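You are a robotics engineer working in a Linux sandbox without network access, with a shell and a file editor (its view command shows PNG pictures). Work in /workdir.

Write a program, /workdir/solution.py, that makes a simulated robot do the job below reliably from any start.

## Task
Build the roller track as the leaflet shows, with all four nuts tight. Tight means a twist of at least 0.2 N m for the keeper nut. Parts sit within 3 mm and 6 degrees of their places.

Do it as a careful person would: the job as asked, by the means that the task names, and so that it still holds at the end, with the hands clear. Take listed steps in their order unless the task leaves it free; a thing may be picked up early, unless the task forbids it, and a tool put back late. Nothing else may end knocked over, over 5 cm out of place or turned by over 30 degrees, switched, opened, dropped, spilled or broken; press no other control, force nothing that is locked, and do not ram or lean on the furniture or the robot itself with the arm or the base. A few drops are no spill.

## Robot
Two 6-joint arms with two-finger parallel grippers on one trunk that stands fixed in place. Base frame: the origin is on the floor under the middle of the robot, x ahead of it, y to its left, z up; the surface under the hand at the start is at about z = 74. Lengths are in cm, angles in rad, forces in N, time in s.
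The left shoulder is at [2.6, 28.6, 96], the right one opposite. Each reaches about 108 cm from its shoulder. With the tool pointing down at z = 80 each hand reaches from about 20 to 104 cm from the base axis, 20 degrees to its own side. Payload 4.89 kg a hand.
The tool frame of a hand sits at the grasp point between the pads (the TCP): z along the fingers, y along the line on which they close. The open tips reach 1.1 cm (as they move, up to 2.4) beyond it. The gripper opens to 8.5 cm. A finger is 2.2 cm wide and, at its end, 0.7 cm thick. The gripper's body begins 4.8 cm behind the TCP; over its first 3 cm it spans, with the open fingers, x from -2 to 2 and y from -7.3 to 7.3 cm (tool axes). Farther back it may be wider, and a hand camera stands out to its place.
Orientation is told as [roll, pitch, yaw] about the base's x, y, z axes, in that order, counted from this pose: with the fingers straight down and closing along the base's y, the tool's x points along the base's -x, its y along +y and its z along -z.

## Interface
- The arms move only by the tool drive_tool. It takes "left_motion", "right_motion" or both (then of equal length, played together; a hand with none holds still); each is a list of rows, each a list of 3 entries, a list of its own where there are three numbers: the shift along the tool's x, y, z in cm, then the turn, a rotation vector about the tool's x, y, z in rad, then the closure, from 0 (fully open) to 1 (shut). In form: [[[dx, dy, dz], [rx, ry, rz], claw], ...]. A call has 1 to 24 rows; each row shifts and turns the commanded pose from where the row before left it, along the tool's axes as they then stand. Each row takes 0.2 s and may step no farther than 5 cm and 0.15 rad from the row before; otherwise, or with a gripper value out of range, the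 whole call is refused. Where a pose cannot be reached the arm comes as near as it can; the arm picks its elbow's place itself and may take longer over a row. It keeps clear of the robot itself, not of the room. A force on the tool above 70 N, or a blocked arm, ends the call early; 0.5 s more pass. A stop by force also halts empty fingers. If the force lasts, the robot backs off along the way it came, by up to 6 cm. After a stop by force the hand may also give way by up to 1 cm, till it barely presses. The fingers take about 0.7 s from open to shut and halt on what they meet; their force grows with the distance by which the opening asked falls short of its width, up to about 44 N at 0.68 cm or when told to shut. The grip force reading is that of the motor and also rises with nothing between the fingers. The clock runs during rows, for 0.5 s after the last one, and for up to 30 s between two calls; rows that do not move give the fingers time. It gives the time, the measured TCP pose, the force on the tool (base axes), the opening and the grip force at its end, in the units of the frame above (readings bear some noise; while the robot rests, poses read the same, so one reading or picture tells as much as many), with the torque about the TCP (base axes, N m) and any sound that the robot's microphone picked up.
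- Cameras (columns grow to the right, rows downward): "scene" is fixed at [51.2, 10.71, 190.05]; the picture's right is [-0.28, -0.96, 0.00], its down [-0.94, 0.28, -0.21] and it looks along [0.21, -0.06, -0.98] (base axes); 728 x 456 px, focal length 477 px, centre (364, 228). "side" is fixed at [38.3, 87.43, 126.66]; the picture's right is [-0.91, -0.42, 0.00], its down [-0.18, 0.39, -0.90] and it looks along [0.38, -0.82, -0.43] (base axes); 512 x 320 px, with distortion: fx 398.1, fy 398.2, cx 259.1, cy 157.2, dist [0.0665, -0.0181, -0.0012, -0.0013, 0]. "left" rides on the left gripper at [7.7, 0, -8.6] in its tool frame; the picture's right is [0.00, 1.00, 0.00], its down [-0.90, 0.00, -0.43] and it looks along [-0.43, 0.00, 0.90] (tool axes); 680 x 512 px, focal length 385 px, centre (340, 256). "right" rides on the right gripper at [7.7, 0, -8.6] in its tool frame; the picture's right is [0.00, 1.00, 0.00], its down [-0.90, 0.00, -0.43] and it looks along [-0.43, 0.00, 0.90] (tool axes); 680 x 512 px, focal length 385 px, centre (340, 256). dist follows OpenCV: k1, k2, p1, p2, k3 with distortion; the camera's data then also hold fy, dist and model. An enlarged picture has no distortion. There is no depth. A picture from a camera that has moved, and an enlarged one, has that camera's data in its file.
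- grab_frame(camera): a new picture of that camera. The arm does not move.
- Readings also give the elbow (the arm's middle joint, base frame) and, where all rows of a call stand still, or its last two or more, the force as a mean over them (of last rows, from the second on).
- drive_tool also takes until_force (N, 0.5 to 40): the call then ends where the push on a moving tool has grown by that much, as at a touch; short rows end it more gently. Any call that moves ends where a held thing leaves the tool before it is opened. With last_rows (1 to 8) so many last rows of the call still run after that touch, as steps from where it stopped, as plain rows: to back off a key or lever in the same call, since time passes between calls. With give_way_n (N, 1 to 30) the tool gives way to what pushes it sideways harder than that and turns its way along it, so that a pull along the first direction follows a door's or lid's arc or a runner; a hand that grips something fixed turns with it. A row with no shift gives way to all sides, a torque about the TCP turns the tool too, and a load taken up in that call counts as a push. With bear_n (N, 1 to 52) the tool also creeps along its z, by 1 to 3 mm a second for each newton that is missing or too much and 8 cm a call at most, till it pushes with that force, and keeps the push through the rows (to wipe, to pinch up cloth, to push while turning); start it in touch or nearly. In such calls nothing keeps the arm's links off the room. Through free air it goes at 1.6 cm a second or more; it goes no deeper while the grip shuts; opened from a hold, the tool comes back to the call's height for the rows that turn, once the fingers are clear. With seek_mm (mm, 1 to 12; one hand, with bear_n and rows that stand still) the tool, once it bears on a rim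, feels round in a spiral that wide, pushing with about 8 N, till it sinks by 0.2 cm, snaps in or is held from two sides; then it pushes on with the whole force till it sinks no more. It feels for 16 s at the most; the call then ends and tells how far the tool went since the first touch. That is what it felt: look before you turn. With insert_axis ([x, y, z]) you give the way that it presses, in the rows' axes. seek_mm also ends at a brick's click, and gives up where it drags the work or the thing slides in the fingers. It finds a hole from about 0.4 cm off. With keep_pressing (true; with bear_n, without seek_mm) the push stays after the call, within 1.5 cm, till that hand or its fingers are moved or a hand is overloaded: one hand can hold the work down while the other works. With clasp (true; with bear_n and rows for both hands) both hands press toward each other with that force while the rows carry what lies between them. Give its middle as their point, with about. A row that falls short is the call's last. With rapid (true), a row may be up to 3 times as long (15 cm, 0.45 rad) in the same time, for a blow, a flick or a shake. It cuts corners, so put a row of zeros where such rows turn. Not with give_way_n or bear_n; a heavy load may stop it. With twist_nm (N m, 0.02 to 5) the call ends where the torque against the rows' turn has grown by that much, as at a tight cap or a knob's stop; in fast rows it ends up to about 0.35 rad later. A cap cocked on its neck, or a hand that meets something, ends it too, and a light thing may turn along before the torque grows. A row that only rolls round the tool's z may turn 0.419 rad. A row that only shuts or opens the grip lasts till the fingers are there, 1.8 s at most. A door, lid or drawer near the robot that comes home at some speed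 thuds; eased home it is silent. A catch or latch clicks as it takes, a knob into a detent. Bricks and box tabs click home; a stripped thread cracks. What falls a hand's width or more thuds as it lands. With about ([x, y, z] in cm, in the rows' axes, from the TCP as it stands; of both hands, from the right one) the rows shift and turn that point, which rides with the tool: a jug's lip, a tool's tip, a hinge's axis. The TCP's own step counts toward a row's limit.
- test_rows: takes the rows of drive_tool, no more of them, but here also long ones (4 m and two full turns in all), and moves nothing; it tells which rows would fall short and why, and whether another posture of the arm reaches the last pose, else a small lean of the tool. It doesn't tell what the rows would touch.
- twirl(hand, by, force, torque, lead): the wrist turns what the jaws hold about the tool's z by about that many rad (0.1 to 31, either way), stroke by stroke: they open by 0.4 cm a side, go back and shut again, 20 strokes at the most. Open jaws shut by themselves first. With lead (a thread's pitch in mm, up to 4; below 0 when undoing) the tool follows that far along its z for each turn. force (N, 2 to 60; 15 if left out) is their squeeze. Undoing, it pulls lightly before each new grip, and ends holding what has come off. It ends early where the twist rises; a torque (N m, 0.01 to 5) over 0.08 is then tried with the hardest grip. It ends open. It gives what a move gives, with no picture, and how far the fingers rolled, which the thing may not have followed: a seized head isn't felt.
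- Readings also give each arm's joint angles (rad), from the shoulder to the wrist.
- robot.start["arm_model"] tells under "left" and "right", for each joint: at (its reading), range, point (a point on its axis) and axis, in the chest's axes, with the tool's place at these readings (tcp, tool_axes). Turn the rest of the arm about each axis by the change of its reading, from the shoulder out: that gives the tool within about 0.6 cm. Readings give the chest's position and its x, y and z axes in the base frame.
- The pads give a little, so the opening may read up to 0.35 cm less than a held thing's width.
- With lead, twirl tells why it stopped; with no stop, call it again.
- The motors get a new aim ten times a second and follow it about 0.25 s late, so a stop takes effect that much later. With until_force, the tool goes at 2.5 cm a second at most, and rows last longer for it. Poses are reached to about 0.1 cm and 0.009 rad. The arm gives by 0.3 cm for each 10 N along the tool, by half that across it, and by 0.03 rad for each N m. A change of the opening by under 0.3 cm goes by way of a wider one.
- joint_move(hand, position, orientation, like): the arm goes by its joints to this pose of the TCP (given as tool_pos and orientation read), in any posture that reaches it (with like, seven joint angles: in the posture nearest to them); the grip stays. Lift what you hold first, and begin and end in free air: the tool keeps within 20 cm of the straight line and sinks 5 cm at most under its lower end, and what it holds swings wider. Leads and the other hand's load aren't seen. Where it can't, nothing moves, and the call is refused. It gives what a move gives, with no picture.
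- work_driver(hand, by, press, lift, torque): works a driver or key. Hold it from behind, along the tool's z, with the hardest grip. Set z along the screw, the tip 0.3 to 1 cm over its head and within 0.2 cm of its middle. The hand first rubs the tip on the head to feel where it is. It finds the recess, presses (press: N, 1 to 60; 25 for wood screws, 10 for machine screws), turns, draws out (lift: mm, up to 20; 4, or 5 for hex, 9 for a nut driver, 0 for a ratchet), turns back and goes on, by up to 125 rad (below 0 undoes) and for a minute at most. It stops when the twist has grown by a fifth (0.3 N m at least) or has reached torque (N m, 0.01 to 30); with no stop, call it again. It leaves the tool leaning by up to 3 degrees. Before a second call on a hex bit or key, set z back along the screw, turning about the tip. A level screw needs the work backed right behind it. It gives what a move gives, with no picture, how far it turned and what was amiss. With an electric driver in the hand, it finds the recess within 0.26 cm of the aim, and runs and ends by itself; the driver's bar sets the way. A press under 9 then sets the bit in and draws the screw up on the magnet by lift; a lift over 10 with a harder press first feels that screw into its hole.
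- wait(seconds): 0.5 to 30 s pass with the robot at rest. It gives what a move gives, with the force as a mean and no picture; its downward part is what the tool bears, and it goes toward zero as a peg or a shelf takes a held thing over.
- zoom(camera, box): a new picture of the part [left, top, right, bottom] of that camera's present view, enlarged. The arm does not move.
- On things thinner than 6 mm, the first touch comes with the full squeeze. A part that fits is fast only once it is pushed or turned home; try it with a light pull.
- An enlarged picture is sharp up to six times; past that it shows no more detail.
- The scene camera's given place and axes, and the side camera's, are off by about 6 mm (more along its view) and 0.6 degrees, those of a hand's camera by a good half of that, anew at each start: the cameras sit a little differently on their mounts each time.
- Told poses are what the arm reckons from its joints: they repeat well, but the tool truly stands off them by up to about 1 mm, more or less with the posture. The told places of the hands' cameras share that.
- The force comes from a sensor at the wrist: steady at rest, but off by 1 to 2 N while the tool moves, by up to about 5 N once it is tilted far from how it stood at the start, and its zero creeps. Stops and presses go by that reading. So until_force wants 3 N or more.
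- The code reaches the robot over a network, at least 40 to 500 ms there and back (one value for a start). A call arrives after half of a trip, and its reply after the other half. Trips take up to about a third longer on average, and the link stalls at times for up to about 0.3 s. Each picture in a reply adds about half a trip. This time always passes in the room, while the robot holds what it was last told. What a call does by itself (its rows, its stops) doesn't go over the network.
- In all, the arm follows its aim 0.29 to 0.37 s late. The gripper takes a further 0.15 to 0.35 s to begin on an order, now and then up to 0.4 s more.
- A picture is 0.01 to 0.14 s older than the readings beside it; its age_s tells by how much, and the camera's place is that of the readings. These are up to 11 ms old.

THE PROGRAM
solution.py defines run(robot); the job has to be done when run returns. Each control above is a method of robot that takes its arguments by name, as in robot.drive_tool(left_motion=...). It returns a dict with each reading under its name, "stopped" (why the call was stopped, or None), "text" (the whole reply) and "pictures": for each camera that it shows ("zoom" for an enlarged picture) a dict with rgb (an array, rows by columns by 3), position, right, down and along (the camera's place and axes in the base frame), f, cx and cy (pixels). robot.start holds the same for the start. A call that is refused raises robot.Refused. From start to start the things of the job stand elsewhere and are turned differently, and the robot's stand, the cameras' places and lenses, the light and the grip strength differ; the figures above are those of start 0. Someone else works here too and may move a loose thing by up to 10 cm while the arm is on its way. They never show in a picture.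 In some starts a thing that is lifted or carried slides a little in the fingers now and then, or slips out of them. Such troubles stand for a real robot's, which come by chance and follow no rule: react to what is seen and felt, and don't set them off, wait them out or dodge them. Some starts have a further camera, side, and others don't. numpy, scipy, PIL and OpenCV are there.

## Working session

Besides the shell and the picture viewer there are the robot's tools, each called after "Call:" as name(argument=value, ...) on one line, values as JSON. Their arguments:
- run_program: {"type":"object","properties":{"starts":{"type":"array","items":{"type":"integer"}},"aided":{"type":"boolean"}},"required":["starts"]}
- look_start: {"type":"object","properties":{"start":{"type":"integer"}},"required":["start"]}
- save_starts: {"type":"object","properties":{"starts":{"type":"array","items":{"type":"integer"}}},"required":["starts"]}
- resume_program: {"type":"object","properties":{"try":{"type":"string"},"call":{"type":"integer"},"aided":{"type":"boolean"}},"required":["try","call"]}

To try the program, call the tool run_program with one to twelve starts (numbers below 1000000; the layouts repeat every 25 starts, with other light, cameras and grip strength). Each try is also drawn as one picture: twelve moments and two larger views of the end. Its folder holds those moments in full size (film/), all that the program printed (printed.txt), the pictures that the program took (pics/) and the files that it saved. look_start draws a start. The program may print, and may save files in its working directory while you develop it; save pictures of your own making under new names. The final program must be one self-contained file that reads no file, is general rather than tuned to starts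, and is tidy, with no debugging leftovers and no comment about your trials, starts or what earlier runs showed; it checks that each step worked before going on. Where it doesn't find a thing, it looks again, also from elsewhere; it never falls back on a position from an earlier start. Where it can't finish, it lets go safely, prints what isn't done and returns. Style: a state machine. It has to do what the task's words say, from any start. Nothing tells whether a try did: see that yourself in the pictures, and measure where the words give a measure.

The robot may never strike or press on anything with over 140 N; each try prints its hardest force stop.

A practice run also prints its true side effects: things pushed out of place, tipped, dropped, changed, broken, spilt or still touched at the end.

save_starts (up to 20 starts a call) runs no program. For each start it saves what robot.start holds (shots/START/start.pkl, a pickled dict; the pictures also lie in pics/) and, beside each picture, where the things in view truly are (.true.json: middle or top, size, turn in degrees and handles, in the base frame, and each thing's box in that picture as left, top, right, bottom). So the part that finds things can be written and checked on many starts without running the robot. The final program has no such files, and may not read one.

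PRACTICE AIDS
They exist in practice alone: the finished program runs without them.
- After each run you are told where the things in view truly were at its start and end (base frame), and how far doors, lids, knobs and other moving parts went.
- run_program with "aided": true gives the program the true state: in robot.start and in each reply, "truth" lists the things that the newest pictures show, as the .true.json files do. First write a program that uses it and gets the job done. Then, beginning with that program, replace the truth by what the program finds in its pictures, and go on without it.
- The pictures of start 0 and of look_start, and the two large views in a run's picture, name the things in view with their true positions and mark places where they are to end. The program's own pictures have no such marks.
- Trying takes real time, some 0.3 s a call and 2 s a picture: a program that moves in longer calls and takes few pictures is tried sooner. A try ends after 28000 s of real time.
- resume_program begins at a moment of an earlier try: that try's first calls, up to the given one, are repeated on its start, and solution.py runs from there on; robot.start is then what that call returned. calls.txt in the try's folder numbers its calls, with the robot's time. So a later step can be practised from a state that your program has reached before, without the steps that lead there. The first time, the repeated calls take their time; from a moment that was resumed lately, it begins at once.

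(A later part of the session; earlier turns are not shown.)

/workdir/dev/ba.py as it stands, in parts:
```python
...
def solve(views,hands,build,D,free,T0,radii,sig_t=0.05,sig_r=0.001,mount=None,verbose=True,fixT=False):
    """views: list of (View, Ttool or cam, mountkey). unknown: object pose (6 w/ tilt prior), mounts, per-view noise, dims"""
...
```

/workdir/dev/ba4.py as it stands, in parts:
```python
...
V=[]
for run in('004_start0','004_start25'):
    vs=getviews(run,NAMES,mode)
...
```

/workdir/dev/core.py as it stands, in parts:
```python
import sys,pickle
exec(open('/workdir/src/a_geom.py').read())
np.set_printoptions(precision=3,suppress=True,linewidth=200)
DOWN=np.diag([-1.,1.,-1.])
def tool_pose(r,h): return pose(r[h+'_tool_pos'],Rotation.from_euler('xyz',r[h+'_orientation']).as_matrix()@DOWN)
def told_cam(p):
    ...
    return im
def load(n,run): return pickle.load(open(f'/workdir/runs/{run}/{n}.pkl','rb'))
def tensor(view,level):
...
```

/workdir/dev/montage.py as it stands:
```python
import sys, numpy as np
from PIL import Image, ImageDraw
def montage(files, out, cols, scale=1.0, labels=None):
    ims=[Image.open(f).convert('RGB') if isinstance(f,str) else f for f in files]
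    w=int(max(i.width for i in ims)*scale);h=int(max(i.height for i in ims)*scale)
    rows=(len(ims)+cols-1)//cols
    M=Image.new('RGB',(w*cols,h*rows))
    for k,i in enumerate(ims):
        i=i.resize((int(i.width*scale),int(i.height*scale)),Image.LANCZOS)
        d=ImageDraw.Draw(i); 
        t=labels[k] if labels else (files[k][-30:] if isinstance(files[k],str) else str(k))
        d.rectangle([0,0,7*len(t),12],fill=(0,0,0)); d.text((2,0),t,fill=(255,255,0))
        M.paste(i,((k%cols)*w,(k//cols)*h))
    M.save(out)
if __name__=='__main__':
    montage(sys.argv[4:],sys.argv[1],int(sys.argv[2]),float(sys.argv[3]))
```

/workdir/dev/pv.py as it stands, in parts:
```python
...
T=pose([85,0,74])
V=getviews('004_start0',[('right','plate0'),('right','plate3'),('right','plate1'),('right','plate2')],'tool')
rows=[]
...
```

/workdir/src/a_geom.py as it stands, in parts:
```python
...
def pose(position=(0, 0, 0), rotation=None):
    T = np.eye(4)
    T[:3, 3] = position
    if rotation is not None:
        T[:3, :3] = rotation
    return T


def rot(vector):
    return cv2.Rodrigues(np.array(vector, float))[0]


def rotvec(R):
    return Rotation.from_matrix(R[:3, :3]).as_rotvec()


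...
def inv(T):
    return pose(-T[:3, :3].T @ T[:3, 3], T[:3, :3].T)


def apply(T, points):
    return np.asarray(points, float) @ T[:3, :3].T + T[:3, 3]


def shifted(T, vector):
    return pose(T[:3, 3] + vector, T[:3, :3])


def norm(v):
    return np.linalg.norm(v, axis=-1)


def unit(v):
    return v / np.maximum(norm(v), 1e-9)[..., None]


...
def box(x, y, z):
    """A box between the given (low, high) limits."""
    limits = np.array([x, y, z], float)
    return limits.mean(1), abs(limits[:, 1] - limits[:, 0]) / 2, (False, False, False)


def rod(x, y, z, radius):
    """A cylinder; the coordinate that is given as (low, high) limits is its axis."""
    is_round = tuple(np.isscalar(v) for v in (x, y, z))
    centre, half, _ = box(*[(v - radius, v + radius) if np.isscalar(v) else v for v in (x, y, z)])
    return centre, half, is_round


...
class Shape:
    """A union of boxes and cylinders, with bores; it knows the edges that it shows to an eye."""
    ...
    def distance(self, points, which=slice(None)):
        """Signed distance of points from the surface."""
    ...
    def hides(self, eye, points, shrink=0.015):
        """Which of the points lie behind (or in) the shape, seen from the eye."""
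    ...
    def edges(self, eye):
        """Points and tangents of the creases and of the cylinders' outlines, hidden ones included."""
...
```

View /workdir/dev/m1.png

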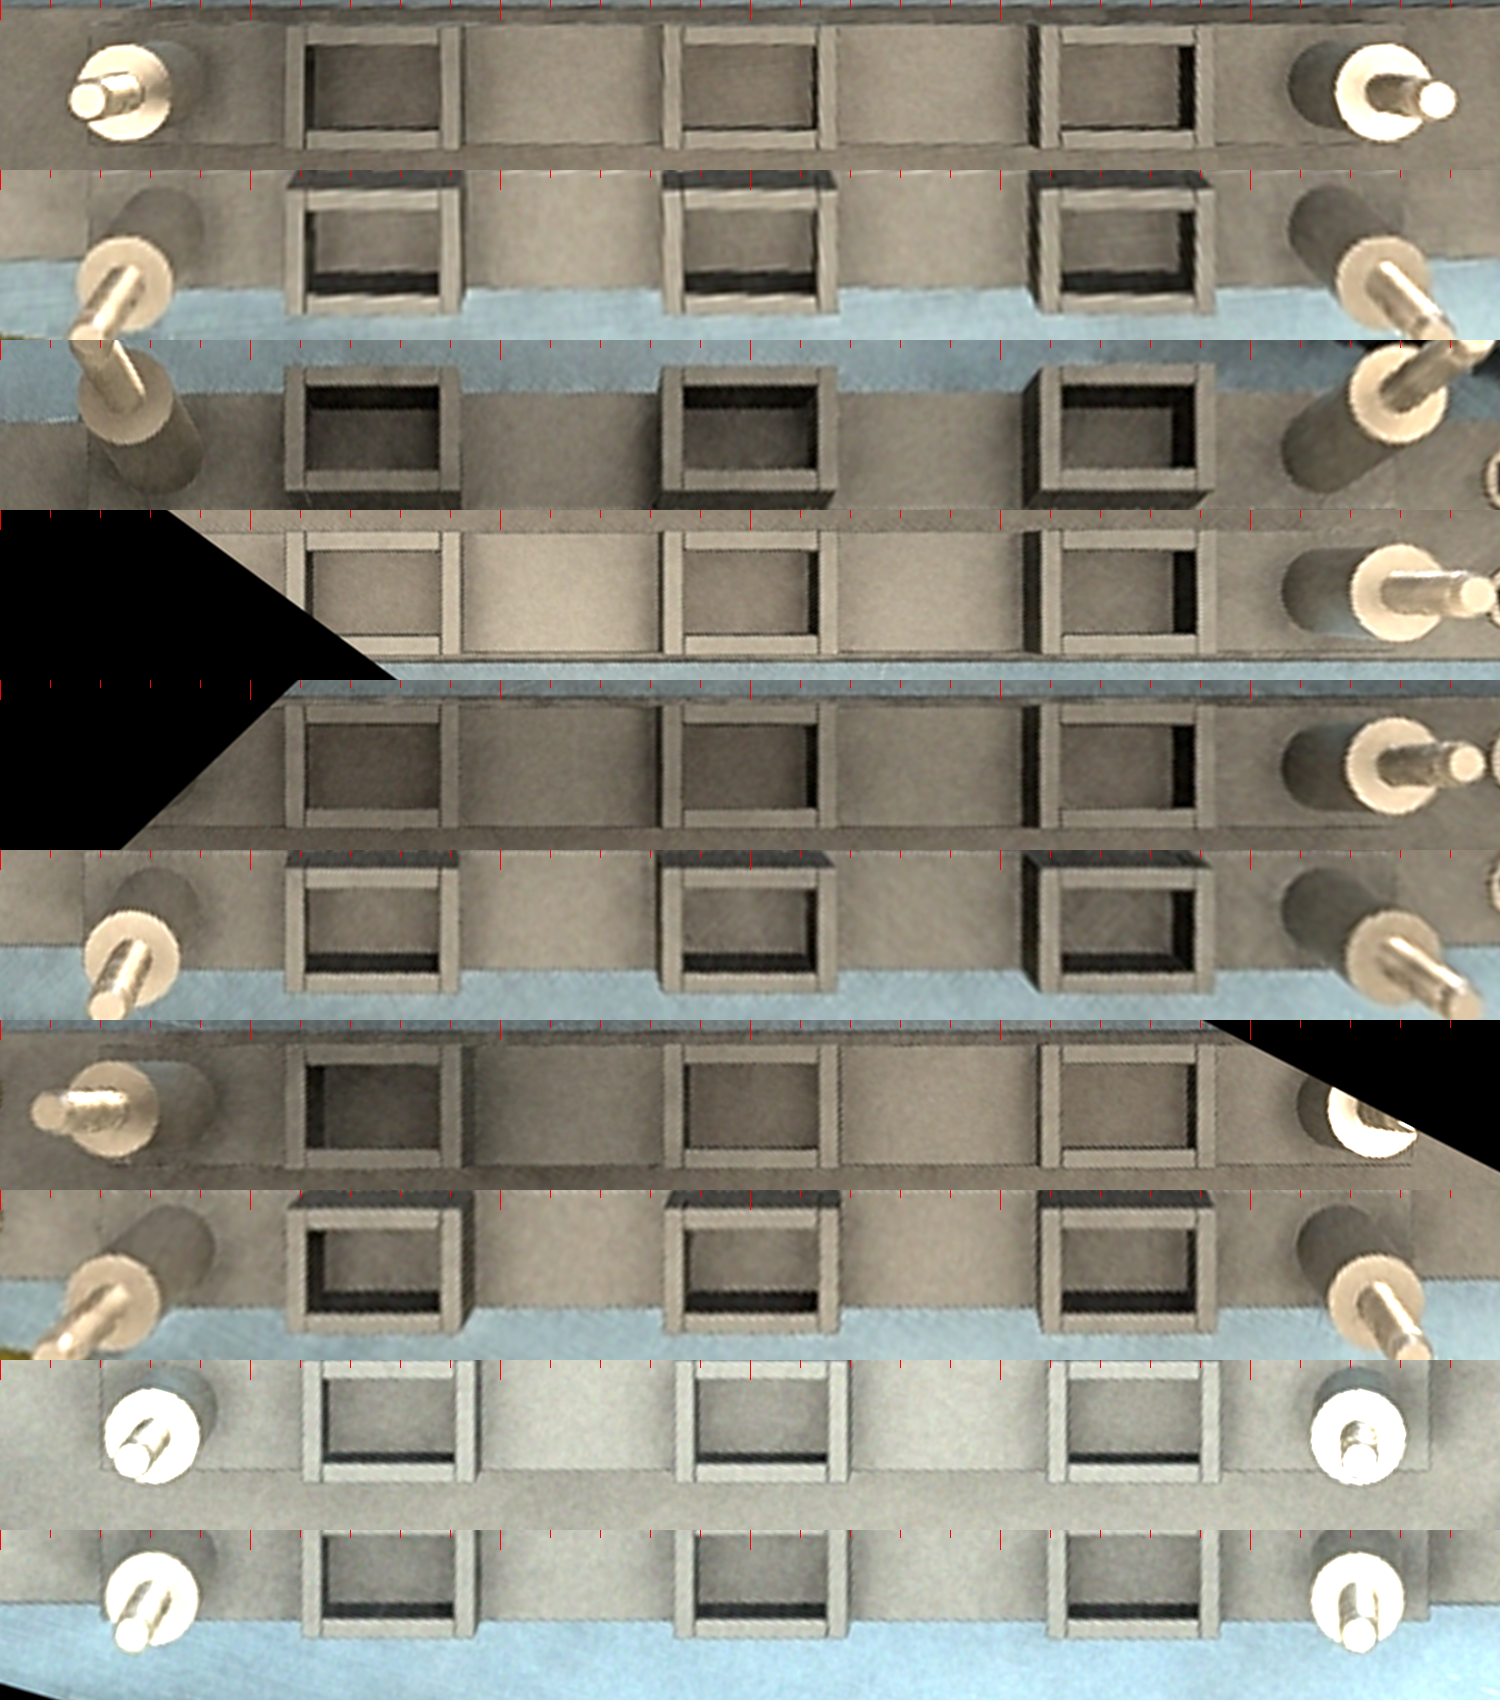

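```bash
cd /workdir; cat > src/c_sight.py <<'EOF'


# ----------------------------------------------------------------------------------------------
# Pictures, and fitting the edges of a shape to them.
# ----------------------------------------------------------------------------------------------

def sample(image, pixels):
    """Bilinear values of an image at an array of (column, row) places."""
    flat = pixels.reshape(-1, 2).astype(np.float32)
    padded = np.vstack([flat, np.zeros((-len(flat) % 512, 2), np.float32)]).reshape(-1, 512, 2)
    values = cv2.remap(image, padded, None, cv2.INTER_LINEAR, borderMode=cv2.BORDER_REPLICATE)
    return values.reshape(-1, *image.shape[2:])[:len(flat)].reshape(*pixels.shape[:-1], *image.shape[2:])


class Sight:
    """One picture, with the pose of its camera and the bodies that may stand in the way."""

    def __init__(self, picture, camera, blockers=()):
        self.rgb = picture["rgb"]
        self.size = np.array(self.rgb.shape[1::-1])
        self.f = picture["f"]
        self.centre = np.array([picture["cx"], picture["cy"]]) - 0.5
        self.camera = camera
        self.blockers = list(blockers)
        self.tones = [cv2.GaussianBlur(np.log(self.rgb.astype(np.float32) + 30), (0, 0), 0.6)]
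        self.tensors = {}

    @property
    def eye(self):
        return self.camera[:3, 3]

    def project(self, points):
        local = (points - self.eye) @ self.camera[:3, :3]
        return self.centre + self.f * local[..., :2] / np.maximum(local[..., 2:], 0.5)

    def scale(self, point):
        """Pixels per cm at a point."""
        return self.f / max((point - self.eye) @ self.camera[:3, 2], 3.0)

    def onto(self, pixels, height):
        """Where the rays through the pixels meet a level plane."""
        rays = np.concatenate([(pixels - self.centre) / self.f, np.ones(pixels.shape[:-1] + (1,))], -1)
        rays = rays @ self.camera[:3, :3].T
        return self.eye + rays * (height - self.eye[2]) / np.minimum(rays[..., 2:], -1e-3)

    def frames(self, pixels, margin=3):
        return ((pixels > margin) & (pixels < self.size - 1 - margin)).all(-1)

    def sees(self, points, others=()):
        """Which points are in the picture with neither a blocker nor one of the others before them."""
        seen = self.frames(self.project(points))
        for shape, T in [*self.blockers, *others]:
            if seen.any():
                back = inv(T)
                seen[seen] = ~shape.hides(apply(back, self.eye), apply(back, points[seen]), -0.04)
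        return seen

    def outline(self, shape, T, others=(), limit=900):
        """Visible edge points of a shape (base frame), their pixels and their normals in the picture."""
        eye = apply(inv(T), self.eye)
        points, tangents = shape.edges(eye)
        keep = np.flatnonzero(self.frames(self.project(apply(T, points))))
        keep = keep[::1 + len(keep) // (2 * limit)]
        keep = keep[~shape.hides(eye, points[keep])]
        points, tangents = apply(T, points[keep]), tangents[keep] @ T[:3, :3].T
        keep = self.sees(points, others) & (norm(np.cross(tangents, unit(points - self.eye))) > 0.2)
        points, tangents = points[keep], tangents[keep]
        pixels = self.project(points)
        along = unit(self.project(points + 0.01 * tangents) - pixels)
        return points, pixels, along[:, ::-1] * (-1, 1)

    def tone(self, level):
        while len(self.tones) <= level:
            self.tones.append(cv2.pyrDown(self.tones[-1]))
        return self.tones[level]

    def steps(self, pixels, normals, reach):
        """The three clearest steps of tone along each normal: their offsets and weights.

        A step counts only as far as it lasts, so seams and scratches are passed over."""
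        level = max(0, math.ceil(math.log2(reach / 7)))
        n = math.ceil(2 * reach / 2 ** level) + 1
        s = np.arange(-n - 5, n + 6) * 0.5
        line = pixels[:, None] / 2 ** level + s[:, None] * normals[:, None]
        aside = 1.3 * normals[:, None, ::-1] * (-1, 1)
        profile = sum(sample(self.tone(level), line + k * aside) for k in (-1, 0, 1)) / 3
        narrow = profile[:, 6:-4] - profile[:, 4:-6]
        slope = norm(narrow)
        lasting = ((profile[:, 10:] - profile[:, :-10]) * unit(narrow)).sum(2)
        before, here, after = slope[:, :-2], slope[:, 1:-1], slope[:, 2:]
        height = np.minimum(3 * here, lasting[:, 1:-1]) * (here >= before) * (here > after)
        offset = s[6:-6] + 0.25 * np.clip((before - after) / np.minimum(before - 2 * here + after, -1e-9), -2, 2)
        best = np.argsort(-height, 1)[:, :3]
        weight = np.clip((np.take_along_axis(height, best, 1) - 0.05) / 0.25, 0, 1)
        return np.take_along_axis(offset, best, 1) * 2 ** level, weight

    def edginess(self, pixels, normals, level):
        """How well the picture shows an edge with that normal at each pixel, from -1 to 1."""
        if level not in self.tensors:
            gx, gy = (cv2.Sobel(self.tone(level), -1, *d, scale=1 / 8) for d in ((1, 0), (0, 1)))
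            self.tensors[level] = np.stack([(gx * gx).sum(2), (gx * gy).sum(2), (gy * gy).sum(2)], 2)
        xx, xy, yy = np.moveaxis(sample(self.tensors[level], pixels / 2 ** level), -1, 0)
        nx, ny = normals.T.astype(np.float32)
        across = np.maximum(xx * nx * nx + 2 * xy * nx * ny + yy * ny * ny, 0)
        lead = np.sqrt(across) - np.sqrt(np.maximum(xx + yy - across, 0))
        return lead / (abs(lead) + 0.06)

    def leverage(self, points, normals, frame):
        """Pixels that each edge point moves along its normal per small shift and turn in a frame."""
        local = (points - self.eye) @ self.camera[:3, :3]
        depth = local[:, 2:]
        slope = np.hstack([normals, -(normals * local[:, :2]).sum(1, keepdims=True) / depth]) * self.f / depth
        slope = slope @ self.camera[:3, :3].T @ frame[:3, :3]
        return np.hstack([slope, np.cross(apply(inv(frame), points), slope)])


def twist(step):
    return pose(step[:3], rot(step[3:]))


def settle(leverage, offsets, weights, reach, stiffness, strayed):
    """The step that best brings edge points onto steps of tone, held back by a prior."""
    step = np.zeros(leverage.shape[1])
    rows = np.arange(len(offsets))
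    for width in (0.7, 0.5, 0.35, 0.25, 0.2, 0.2):
        miss = (offsets - (leverage @ step)[:, None]) / np.maximum(width * reach, 0.6)[:, None]
        trust = weights / (1 + miss ** 2) ** 2
        choice = trust.argmax(1)
        weighted = leverage.T * (trust[rows, choice] / np.maximum(0.3 * reach, 1) ** 2)
        step = np.linalg.solve(weighted @ leverage + np.diag(stiffness),
                               weighted @ offsets[rows, choice] - stiffness * strayed)
    return step


def fit(shape, T, sights, freedom, slack, axes=None, others=()):
    """Moves a shape from the pose T till its edges match the pictures.

    freedom: how far it may plausibly shift along and turn about the given axes; slack: cm it may be off."""
    frame = pose(T[:3, 3], axes)
    start = inv(frame) @ T
    strayed = np.zeros(6)
    for share in (1, 0.5, 0.25, 0.12):
        terms = []
        for sight in sights:
            points, pixels, normals = sight.outline(shape, T, others)
            if len(points) > 8:
                reach = max(2.0, share * slack * sight.scale(points.mean(0)))
                terms.append((sight.leverage(points, normals, frame), *sight.steps(pixels, normals, reach),
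                              np.full(len(points), reach)))
        if not terms:
            break
        strayed += settle(*map(np.concatenate, zip(*terms)), 1 / np.array(freedom) ** 2, strayed)
        T = frame @ twist(strayed) @ start
    return T


def support(shape, T, sight, others=(), within=0.05):
    """The share of a shape's visible edge points that lie on a step of tone, and their number."""
    points, pixels, normals = sight.outline(shape, T, others)
    if len(points) < 8:
        return 0.0, len(points)
    reach = max(1.2, within * sight.scale(points.mean(0)))
    offsets, weights = sight.steps(pixels, normals, reach + 1)
    return float((np.minimum(2 * weights, 1) * (abs(offsets) < reach)).max(1).mean()), len(points)


def lock_on(shape, T, sight, shifts, others=()):
    """Of the given shifts of a shape, the one under which its edges show best, with its score."""
    points, _, normals = sight.outline(shape, T, others, limit=250)
    if len(points) < 8:
        return -1.0, T
    spacing = np.sort(norm(shifts - shifts[0]))[1] * sight.scale(points.mean(0))
    level = int(np.clip(round(math.log2(spacing / 1.5)), 0, 4))
    scores = sight.edginess(sight.project(points + shifts[:, None]), normals, level).mean(1)
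    return scores.max(), shifted(T, shifts[scores.argmax()])


def grid(reach, spacing, u=X, v=Y):
    """Shifts on a square grid in the plane of u and v."""
    s = np.arange(-round(reach / spacing), round(reach / spacing) + 1) * spacing
    return (s[:, None, None] * u + s[None, :, None] * v).reshape(-1, 3)
EOF
cat > dev/dims.py <<'EOF'
import sys,pickle
exec(open('/workdir/src/a_geom.py').read()); exec(open('/workdir/src/c_sight.py').read())
from PIL import Image
from montage import montage
np.set_printoptions(precision=3,suppress=True,linewidth=200)
DOWN=np.diag([-1.,1.,-1.])
def tool_pose(r,h): return pose(r[h+'_tool_pos'],Rotation.from_euler('xyz',r[h+'_orientation']).as_matrix()@DOWN)
a=math.atan2(0.4295,0.903)
MOUNT=pose([7.69,0,-8.6],np.array([[0,1,0],[-math.cos(a),0,-math.sin(a)],[-math.sin(a),0,math.cos(a)]]).T)
def load(n,run): return pickle.load(open(f'/workdir/runs/{run}/{n}.pkl','rb'))
def walls(x,y,ix,iy,t,z):
    return [box((x-ix-t,x-ix),(y-iy-t,y+iy+t),z),box((x+ix,x+ix+t),(y-iy-t,y+iy+t),z),box((x-ix,x+ix),(y-iy-t,y-iy),z),box((x-ix,x+ix),(y+iy,y+iy+t),z)]
def fingers(op):
    z=-3.75+1.1
    return Shape([b for s in(-1,1) for b in (box((-1.1,1.1),(s*op/2,s*(op/2+0.75)),(z,1.1)),box((-0.8,0.8),(s*(op/2+0.7),s*(op/2+1.4)),(z,0.6)),box((-2,2),(s*(op/2-0.3),s*7.6),(-8,z)))])
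FING=fingers(8.53)
def owner(shape,P):
    d=np.stack([abs(shape.distance(P,slice(k,k+1))) for k in range(len(shape.centre))],1)
    e=np.stack([np.sort(abs(abs(P-shape.centre[k])-shape.half[k]),1)[:,1] if not shape.is_round[k] else abs(norm((P-shape.centre[k])*shape.round[k])-shape.radius[k]) for k in range(len(shape.centre))],1)
    k=(d+e).argmin(1); return k,(P-shape.centre[k])/shape.half[k]
def draw(s,items,gain=1.4,scale=1,crop=False):
    im=np.clip(s.rgb*gain,0,255).astype(np.uint8)
    if scale!=1: im=cv2.resize(im,None,fx=scale,fy=scale,interpolation=cv2.INTER_CUBIC)
    for sh,T,col in items:
        P,uv,n=s.outline(sh,T,limit=5000)
        for u,v in (uv+0.5)*scale-0.5: im[int(round(v)),int(round(u))]=col
    if crop and len(uv):
        lo=np.maximum(uv.min(0)*scale-20,0).astype(int);hi=(uv.max(0)*scale+20).astype(int);im=im[lo[1]:hi[1],lo[0]:hi[0]]
    return Image.fromarray(im)
def getviews(names,runs=('004_start0','004_start25')):
    V=[]
    for run in runs:
      for h,ns in names.items():
        for n in ns.split():
            p,r=load(n,run);B=tool_pose(r,h);v=Sight(p,B@MOUNT,[(FING,B)]);v.base=B;v.key=h+run[-2:];v.name=n;v.e=np.zeros(6);v.r=r;V.append(v)
    return V
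def ba(V,build,D,free,T,M,slacks,Tfree=(1,1,1e-5,1e-6,1e-6,0.05),Mfree=1.0,sig=(0.04,0.0005),step=0.15,intool=False):
    D=dict(D);M=dict(M);keys=sorted(M);nd=len(free);N=6+nd+6*len(keys)+6*len(V)
    for sl in slacks:
        sol=build(D);shape=Shape(sol,step);dS=[]
        for k in free:
            d2=dict(D);d2[k]+=0.01;s2=build(d2)
            dS.append((np.array([b[0]-a[0] for a,b in zip(sol,s2)])/0.01,np.array([b[1]-a[1] for a,b in zip(sol,s2)])/0.01))
        terms=[];stray=np.zeros(N)
        for i,v in enumerate(V):
            B=v.base@twist(v.e);v.camera=B@M[v.key]@MOUNT;Tv=B@T if intool else T
            o=6+nd+6*len(keys)+6*i;stray[o:o+6]=v.e
            P,uv,n=v.outline(shape,Tv)
            if len(P)<10: continue
            reach=max(2,sl*v.scale(P.mean(0)))
            J=np.zeros((len(P),N));J[:,:6]=v.leverage(P,n,Tv)
            k,u=owner(shape,apply(inv(Tv),P))
            for j,(dc,dh) in enumerate(dS): J[:,6+j]=((dc[k]+dh[k]*u)*J[:,:3]).sum(1)
            Jt=-v.leverage(P,n,B)
            if not intool: J[:,o:o+6]=Jt
            o=6+nd+6*keys.index(v.key);J[:,o:o+6]=Jt
            terms.append((J,*v.steps(uv,n,reach),np.full(len(P),reach)))
        st=np.r_[Tfree,[0.3]*nd,np.tile(np.r_[[Mfree]*3,[Mfree*0.02]*3],len(keys)),np.tile(np.r_[[sig[0]]*3,[sig[1]]*3],len(V))]
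        x=settle(*map(np.concatenate,zip(*terms)),1/st**2,stray)
        T=T@twist(x[:6])
        for j,k in enumerate(free): D[k]+=x[6+j]
        for j,k in enumerate(keys): M[k]=twist(x[6+nd+6*j:12+nd+6*j])@M[k]
        for i,v in enumerate(V): o=6+nd+6*len(keys)+6*i;v.e=v.e+x[o:o+6]
    for v in V: v.camera=v.base@twist(v.e)@M[v.key]@MOUNT
    print('T',T[:3,3],rotvec(T)*57.3); print({k:float(round(D[k],3)) for k in free})
    return D,T,M
EOF
cat > dev/d1.py <<'EOF'
from dims import *
def plate_solids(d):
    g=type('g',(),d)
    S=[box((-g.px,g.px),(-g.py,g.py),(0,g.pz))]
    for s in(-1,1):
        S.append(box((s*g.rx-g.ix-g.wt,s*g.rx+g.ix+g.wt),(-g.ry,g.ry),(g.pz,g.rz)))
        for y in(-g.ps,0,g.ps): S+=walls(s*g.rx,y,g.ix,g.iy,g.wt,(g.rz,g.wz))
        for t in(-1,1):
            S+=[rod(s*g.rx,t*g.sy,(g.rz,g.sz),g.sr),rod(s*g.rx,t*g.sy,(g.sz,g.tz),g.tr),rod(s*g.bx,t*g.by,(g.pz,g.bz),g.br)]
        S+=[rod(s*g.gx,g.gy,(g.pz,g.gz),g.gr),rod(s*g.gx,g.gy,(g.gz,g.hz),g.hr)]
    S+=walls(0,g.ky,g.kix,g.kiy,g.kt,(g.pz,g.kz))
    return S
D=dict(px=8.1,py=19,pz=0.8,rx=6.45,ry=13.5,rz=2.6,ps=7.5,wz=3.6,wt=0.4,sy=12,sr=0.9,tr=0.4,sz=4.85,tz=6.7,gx=3.45,gy=16.5,gr=0.9,gz=3.85,hr=0.5,hz=8.0,ky=-16.2,kix=2.06,kiy=0.86,kt=0.5,kz=2.8,ix=0.86,iy=1.36,bx=6.75,by=17.5,br=0.75,bz=1.0)
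if __name__=='__main__':
    V=getviews({'left':'roller0 roller1 pins0 pins1 pins2 pins3','right':'pocket0 pocket1 pocket2 pocket3 stud0 stud1 stud2 socket0 socket1 socket2 plate0 plate1 plate2 plate3'})
    _,_,M=pickle.load(open('ba4_tool.pkl','rb'))
    D,T,M=ba(V,plate_solids,D,[],pose([85,0,74]),M,[0.3,0.2,0.15,0.1])
    D,T,M=ba(V,plate_solids,D,[k for k in D if k!='ps'],T,M,[0.2,0.15,0.1,0.1,0.06,0.06,0.04,0.04])
    for k in M: print(k,M[k][:3,3],rotvec(M[k])*57.3)
    E=np.array([v.e for v in V]);print('rms',np.sqrt((E**2).mean(0))*[1,1,1,57.3,57.3,57.3])
    sh=Shape(plate_solids(D),0.15)
    for v in V: print(v.key,v.name,v.base[:3,:3]@v.e[:3],v.base[:3,:3]@v.e[3:]*57.3,np.round(support(sh,T,v),2))
    pickle.dump((D,T,M),open('d1.pkl','wb'))
EOF
cd dev; time python3 d1.py
```

```text
T [85.025 -0.025 74.   ] [-0.    -0.     0.026]
{}
T [85.001 -0.01  74.   ] [-0.     0.     0.029]
{'px': 8.003, 'py': 18.931, 'pz': 0.851, 'rx': 6.395, 'ry': 13.483, 'rz': 2.631, 'wz': 3.589, 'wt': 0.387, 'sy': 11.997, 'sr': 0.9, 'tr': 0.397, 'sz': 4.833, 'tz': 6.644, 'gx': 3.397, 'gy': 16.493, 'gr': 0.902, 'gz': 3.836, 'hr': 0.491, 'hz': 7.911, 'ky': -16.198, 'kix': 2.042, 'kiy': 0.846, 'kt': 0.488, 'kz': 2.787, 'ix': 0.851, 'iy': 1.346, 'bx': 6.705, 'by': 17.565, 'br': 0.716, 'bz': 0.984}
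left25 [-0.178  0.165  0.14 ] [ 0.082 -0.01  -0.15 ]
leftt0 [ 0.1   -0.019  0.421] [-0.019  0.334  0.185]
right25 [-0.218 -0.447  0.253] [ 0.158 -0.039 -0.022]
rightt0 [-0.345 -0.085  0.335] [ 0.192 -0.421 -0.127]
rms [0.03  0.017 0.022 0.011 0.011 0.018]
leftt0 roller0 [ 0.026 -0.025 -0.029] [-0.017  0.001  0.022] [  0.83 957.  ]
leftt0 roller1 [-0.011  0.011  0.004] [ 0.017  0.012 -0.01 ] [   0.87 1058.  ]
leftt0 pins0 [-0.036 -0.028  0.01 ] [-0.002  0.007 -0.021] [   0.89 1069.  ]
leftt0 pins1 [-0.029  0.024  0.016] [0.013 0.011 0.009] [  0.83 845.  ]
leftt0 pins2 [0.019 0.003 0.002] [-0.006 -0.001  0.005] [  0.81 953.  ]
leftt0 pins3 [-0.016  0.011 -0.004] [ 0.017  0.007 -0.005] [   0.87 1151.  ]
rightt0 pocket0 [0.006 0.019 0.027] [ 0.004  0.004 -0.008] [  0.85 471.  ]
rightt0 pocket1 [-0.009 -0.004  0.013] [ 0.001 -0.017 -0.   ] [  0.94 428.  ]
rightt0 pocket2 [ 0.017 -0.013  0.008] [-0.001 -0.024  0.012] [  0.95 441.  ]
rightt0 pocket3 [ 0.067 -0.011 -0.014] [ 0.002 -0.017 -0.004] [  0.94 492.  ]
rightt0 stud0 [ 0.04  -0.009 -0.003] [ 0.004 -0.01  -0.011] [  0.93 581.  ]
rightt0 stud1 [ 0.024  0.015 -0.059] [-0.004 -0.04  -0.034] [  0.91 555.  ]
rightt0 stud2 [-0.059 -0.009 -0.027] [ 0.018  0.038 -0.005] [  0.9 370. ]
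rightt0 socket0 [-0.004 -0.017 -0.056] [ 0.007 -0.002 -0.01 ] [  0.91 412.  ]
rightt0 socket1 [-0.018 -0.022  0.009] [ 0.01  -0.006 -0.002] [  0.8 477. ]
rightt0 socket2 [-0.001  0.011  0.022] [0.009 0.014 0.026] [  0.93 433.  ]
rightt0 plate0 [-0.017  0.012 -0.001] [0.012 0.005 0.011] [   0.87 1035.  ]
rightt0 plate1 [ 0.011 -0.006  0.006] [-0.001 -0.001  0.03 ] [  0.89 822.  ]
rightt0 plate2 [0.008 0.002 0.   ] [-0.001 -0.     0.017] [  0.9 868. ]
rightt0 plate3 [ 0.023 -0.027  0.017] [-0.006 -0.005 -0.016] [   0.89 1030.  ]
left25 roller0 [ 0.022 -0.024 -0.039] [ 0.002 -0.011 -0.009] [  0.86 960.  ]
left25 roller1 [-0.039  0.009  0.009] [0.005 0.002 0.044] [   0.9 1058. ]
left25 pins0 [ 0.019 -0.028  0.035] [-0.016 -0.006 -0.014] [  0.87 949.  ]
left25 pins1 [0.011 0.008 0.011] [ 0.01   0.002 -0.019] [  0.8 819. ]
left25 pins2 [ 0.004  0.008 -0.026] [0.012 0.007 0.016] [  0.81 978.  ]
left25 pins3 [0.03  0.016 0.01 ] [ 0.008 -0.01  -0.017] [   0.83 1183.  ]
right25 pocket0 [-0.002  0.018 -0.001] [-0.004  0.013  0.02 ] [  0.9 487. ]
right25 pocket1 [ 0.021  0.02  -0.02 ] [ 0.003 -0.007 -0.008] [  0.79 436.  ]
right25 pocket2 [-0.001 -0.002 -0.014] [ 0.002 -0.012  0.017] [  0.91 436.  ]
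right25 pocket3 [ 0.06  -0.011 -0.04 ] [-0.001 -0.019  0.01 ] [  0.88 506.  ]
right25 stud0 [ 0.005 -0.001  0.   ] [-0.003  0.008 -0.024] [  0.88 590.  ]
right25 stud1 [-0.018  0.032 -0.028] [-0.007 -0.01   0.006] [  0.8 553. ]
right25 stud2 [-0.076 -0.018  0.002] [-0.006 -0.004  0.021] [  0.85 372.  ]
right25 socket0 [-0.022 -0.011 -0.004] [-0.002  0.002 -0.027] [  0.95 399.  ]
right25 socket1 [-0.014  0.001  0.01 ] [ 0.004  0.002 -0.012] [  0.76 496.  ]
right25 socket2 [-0.01   0.029  0.031] [0.003 0.003 0.005] [  0.95 435.  ]
right25 plate0 [-0.057 -0.022 -0.02 ] [ 0.002  0.021 -0.014] [   0.85 1034.  ]
right25 plate1 [ 0.038  0.029 -0.006] [ 0.013 -0.003  0.007] [  0.84 810.  ]
right25 plate2 [0.004 0.009 0.02 ] [ 0.004 -0.     0.024] [  0.87 867.  ]
right25 plate3 [-0.015 -0.001  0.007] [ 0.005  0.004 -0.025] [  0.91 780.  ]
real	0m18.865s
user	0m23.509s
sys	0m2.258s
```

```bash
cd /workdir && ls -la . src dev runs && wc -l src/* dev/*.py && cat src/a_geom.py
```

```text
.:
total 40
drwxr-xr-x  8 agent agent 4096 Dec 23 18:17 .
drwxr-xr-x 22 root  root  4096 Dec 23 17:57 ..
drwxr-xr-x  2 agent agent 4096 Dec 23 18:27 dev
drwxr-xr-x  2 agent agent 4096 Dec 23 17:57 pics
drwxr-xr-x  6 agent agent 4096 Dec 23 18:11 runs
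drwxr-xr-x 22 agent agent 4096 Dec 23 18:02 shots
-rw-r--r--  1 agent agent 4275 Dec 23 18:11 solution.py
drwxr-xr-x  2 agent agent 4096 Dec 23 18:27 src
drwxr-xr-x  3 agent agent 4096 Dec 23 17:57 start0

dev:
total 11596
drwxr-xr-x 2 agent agent    4096 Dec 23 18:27 .
drwxr-xr-x 8 agent agent    4096 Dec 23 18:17 ..
-rw-r--r-- 1 agent agent    5660 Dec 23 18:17 ba.py
-rw-r--r-- 1 agent agent    1494 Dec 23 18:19 ba2.py
-rw-r--r-- 1 agent agent    1812 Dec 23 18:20 ba3.py
-rw-r--r-- 1 agent agent    2376 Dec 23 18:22 ba4.py
-rw-r--r-- 1 agent agent    1880 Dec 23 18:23 ba4_cam.pkl
-rw-r--r-- 1 agent agent    1880 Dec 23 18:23 ba4_tool.pkl
-rw-r--r-- 1 agent agent    1430 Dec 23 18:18 ba_004_start0_tool.pkl
-rw-r--r-- 1 agent agent    1763 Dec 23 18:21 ba_cam.pkl
-rw-r--r-- 1 agent agent    1763 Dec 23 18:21 ba_tool.pkl
-rw-r--r-- 1 agent agent    2399 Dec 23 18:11 base.py
-rw-r--r-- 1 agent agent    1006 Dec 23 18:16 chk.py
-rw-r--r-- 1 agent agent    3434 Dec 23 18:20 core.py
-rw-r--r-- 1 agent agent    1713 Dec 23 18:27 d1.pkl
-rw-r--r-- 1 agent agent    1588 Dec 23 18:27 d1.py
-rw-r--r-- 1 agent agent    3942 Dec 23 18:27 dims.py
-rw-r--r-- 1 agent agent    1060 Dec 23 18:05 e1.py
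-rw-r--r-- 1 agent agent    1876 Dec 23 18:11 e2.py
-rw-r--r-- 1 agent agent 2427488 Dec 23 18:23 m1.png
-rw-r--r-- 1 agent agent 2522974 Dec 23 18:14 m2.png
-rw-r--r-- 1 agent agent 3199034 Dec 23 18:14 m3.png
-rw-r--r-- 1 agent agent 1795046 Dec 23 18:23 m_cam.png
-rw-r--r-- 1 agent agent 1796834 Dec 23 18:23 m_tool.png
-rw-r--r-- 1 agent agent     822 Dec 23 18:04 montage.py
-rw-r--r-- 1 agent agent    9386 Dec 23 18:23 o1.txt
-rw-r--r-- 1 agent agent    9427 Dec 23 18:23 o2.txt
-rw-r--r-- 1 agent agent     298 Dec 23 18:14 pk.py
-rw-r--r-- 1 agent agent    1124 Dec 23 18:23 pv.py
-rw-r--r-- 1 agent agent    2850 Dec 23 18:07 tri.py

runs:
total 24
drwxr-xr-x 6 agent agent 4096 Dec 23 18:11 .
drwxr-xr-x 8 agent agent 4096 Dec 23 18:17 ..
drwxr-xr-x 4 agent agent 4096 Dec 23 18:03 002_start0
drwxr-xr-x 4 agent agent 4096 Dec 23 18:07 003_start0
drwxr-xr-x 4 agent agent 4096 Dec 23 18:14 004_start0
drwxr-xr-x 4 agent agent 4096 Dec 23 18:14 004_start25

src:
total 28
drwxr-xr-x 2 agent agent 4096 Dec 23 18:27 .
drwxr-xr-x 8 agent agent 4096 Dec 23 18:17 ..
-rw-r--r-- 1 agent agent 7123 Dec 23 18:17 a_geom.py
-rw-r--r-- 1 agent agent 8992 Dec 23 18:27 c_sight.py
  175 src/a_geom.py
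  181 src/c_sight.py
  100 dev/ba.py
   24 dev/ba2.py
   35 dev/ba3.py
   44 dev/ba4.py
   47 dev/base.py
   18 dev/chk.py
   74 dev/core.py
   23 dev/d1.py
   66 dev/dims.py
   20 dev/e1.py
   33 dev/e2.py
   16 dev/montage.py
    7 dev/pk.py
   22 dev/pv.py
   37 dev/tri.py
  922 total
import itertools
import math

import cv2
import numpy as np
from scipy import ndimage
from scipy.spatial.transform import Rotation

cv2.setNumThreads(1)

# ----------------------------------------------------------------------------------------------
# Geometry. A pose is a 4 x 4 matrix; lengths are in cm.
# ----------------------------------------------------------------------------------------------

X, Y, Z = np.eye(3)


def pose(position=(0, 0, 0), rotation=None):
    T = np.eye(4)
    T[:3, 3] = position
    if rotation is not None:
        T[:3, :3] = rotation
    return T


def rot(vector):
    return cv2.Rodrigues(np.array(vector, float))[0]


def rotvec(R):
    return Rotation.from_matrix(R[:3, :3]).as_rotvec()


def turn(vector):
    return pose(rotation=rot(vector))


def inv(T):
    return pose(-T[:3, :3].T @ T[:3, 3], T[:3, :3].T)


def apply(T, points):
    return np.asarray(points, float) @ T[:3, :3].T + T[:3, 3]


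def shifted(T, vector):
    return pose(T[:3, 3] + vector, T[:3, :3])


def norm(v):
    return np.linalg.norm(v, axis=-1)


def unit(v):
    return v / np.maximum(norm(v), 1e-9)[..., None]


def angle_between(A, B):
    """The angle of the turn from one pose to another."""
    return math.acos(np.clip((np.sum(A[:3, :3] * B[:3, :3]) - 1) / 2, -1, 1))


def box(x, y, z):
    """A box between the given (low, high) limits."""
    limits = np.array([x, y, z], float)
    return limits.mean(1), abs(limits[:, 1] - limits[:, 0]) / 2, (False, False, False)


def rod(x, y, z, radius):
    """A cylinder; the coordinate that is given as (low, high) limits is its axis."""
    is_round = tuple(np.isscalar(v) for v in (x, y, z))
    centre, half, _ = box(*[(v - radius, v + radius) if np.isscalar(v) else v for v in (x, y, z)])
    return centre, half, is_round


def circle(centre, half, axis, side, step):
    """Points, tangents and outward directions of one rim of a cylinder."""
    u, v = np.eye(3)[(axis + 1) % 3], np.eye(3)[(axis + 2) % 3]
    radius = half @ u
    a = np.linspace(0, 2 * np.pi, max(12, int(2 * np.pi * radius / step)), endpoint=False)[:, None]
    out = np.cos(a) * u + np.sin(a) * v
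    along = side * np.eye(3)[axis]
    return centre + radius * out + half * along, np.cross(along, out), out, np.tile(along, (len(a), 1))


def segment(a, b, step):
    """Points and tangents along a straight edge, without its very ends."""
    a, b = np.array(a, float), np.array(b, float)
    n = max(2, int(norm(b - a) / step))
    s = (np.arange(n)[:, None] + 1) / (n + 1)
    return a + s * (b - a), np.tile(unit(b - a), (n, 1))


class Shape:
    """A union of boxes and cylinders, with bores; it knows the edges that it shows to an eye."""

    def __init__(self, solids, step=0.2, bores=(), lines=None):
        self.centre, self.half, self.round = (np.array(v) for v in zip(*solids))
        self.is_round = self.round.any(1)
        self.radius = (self.half * self.round).max(1)
        self.step = step
        self.low, self.high = (self.centre - self.half).min(0), (self.centre + self.half).max(0)
        self.reach = norm(np.maximum(-self.low, self.high))
        self.hulls = []
        edges = []
        for centre, half, is_round in solids:
            rims = self._rims(centre, half, is_round)
            self.hulls.append(np.vstack([rim[0] for rim in rims]) if any(is_round) else
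                              centre + half * np.array(list(itertools.product((-1, 1), repeat=3))))
            edges += [self._creases(*rim) for rim in rims]
        if lines is not None:
            edges = [segment(a, b, step) for a, b in lines]
        for bore in bores:
            edges += [rim[:2] for rim in self._rims(*bore)]
        self.points, self.tangents = (np.vstack(v) for v in zip(*edges))
        self.corners = np.vstack(self.hulls)

    def _rims(self, centre, half, is_round):
        if any(is_round):
            return [circle(centre, half, is_round.index(False), side, self.step) for side in (-1, 1)]
        rims = []
        for axis, s, t in itertools.product(range(3), (-1, 1), (-1, 1)):
            e, u, v = np.eye(3)[axis], s * np.eye(3)[(axis + 1) % 3], t * np.eye(3)[(axis + 2) % 3]
            points, tangents = segment(centre + half * (u + v - e), centre + half * (u + v + e), self.step)
            rims.append((points, tangents, np.tile(u, (len(points), 1)), np.tile(v, (len(points), 1))))
        return rims

    def _creases(self, points, tangents, u, v):
        """Keeps the parts of an edge that are neither buried nor flush with a neighbouring solid."""
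        filled = sum((self.distance(points + 0.02 * (s * u + t * v)) < 0).astype(int)
                     for s in (-1, 1) for t in (-1, 1))
        return points[filled % 2 == 1], tangents[filled % 2 == 1]

    def distance(self, points, which=slice(None)):
        """Signed distance of points from the surface."""
        d = points[:, None] - self.centre[which]
        rounded = self.round[which]
        radial = np.sqrt(((d * rounded) ** 2).sum(2)) - self.radius[which]
        q = np.where(rounded, -1e3, abs(d) - self.half[which])
        radial = np.where(self.is_round[which], radial, -1e3)
        outside = np.sqrt((np.maximum(q, 0) ** 2).sum(2) + np.maximum(radial, 0) ** 2)
        return (outside + np.minimum(np.maximum(q.max(2), radial), 0)).min(1)

    def hides(self, eye, points, shrink=0.015):
        """Which of the points lie behind (or in) the shape, seen from the eye."""
        ray = (points - eye)[:, None]
        ray = np.where(abs(ray) < 1e-9, 1e-9, ray)
        start = eye - self.centre
        half = self.half - shrink
        a, b = (-half - start) / ray, (half - start) / ray
        enter, leave = np.minimum(a, b).max(2), np.maximum(a, b).min(2)
        k = self.is_round
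        if k.any():
            flat, offset = ray * self.round[k], start[k] * self.round[k]
            qa, qb = (flat ** 2).sum(2), (flat * offset).sum(2)
            disc = qb ** 2 - qa * ((offset ** 2).sum(1) - (self.radius[k] - shrink) ** 2)
            root = np.sqrt(np.maximum(disc, 0))
            enter[:, k] = np.maximum(enter[:, k], (-qb - root) / qa)
            leave[:, k] = np.where(disc > 0, np.minimum(leave[:, k], (-qb + root) / qa), -1)
        return ((enter < leave) & (enter < 1) & (leave > 0)).any(1)

    def edges(self, eye):
        """Points and tangents of the creases and of the cylinders' outlines, hidden ones included."""
        parts = [(self.points, self.tangents)]
        for k in np.flatnonzero(self.is_round):
            axis = 1.0 - self.round[k]
            towards = (eye - self.centre[k]) * self.round[k]
            ratio = self.radius[k] / max(norm(towards), 1e-6)
            if ratio < 0.9:
                towards = unit(towards)
                across = np.cross(axis, towards) * math.sqrt(1 - ratio ** 2)
                for side in (-1, 1):
                    middle = self.centre[k] + self.radius[k] * (ratio * towards + side * across)
                    parts.append(segment(middle - self.half[k] * axis, middle + self.half[k] * axis, self.step))
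        return (np.vstack(v) for v in zip(*parts))
```

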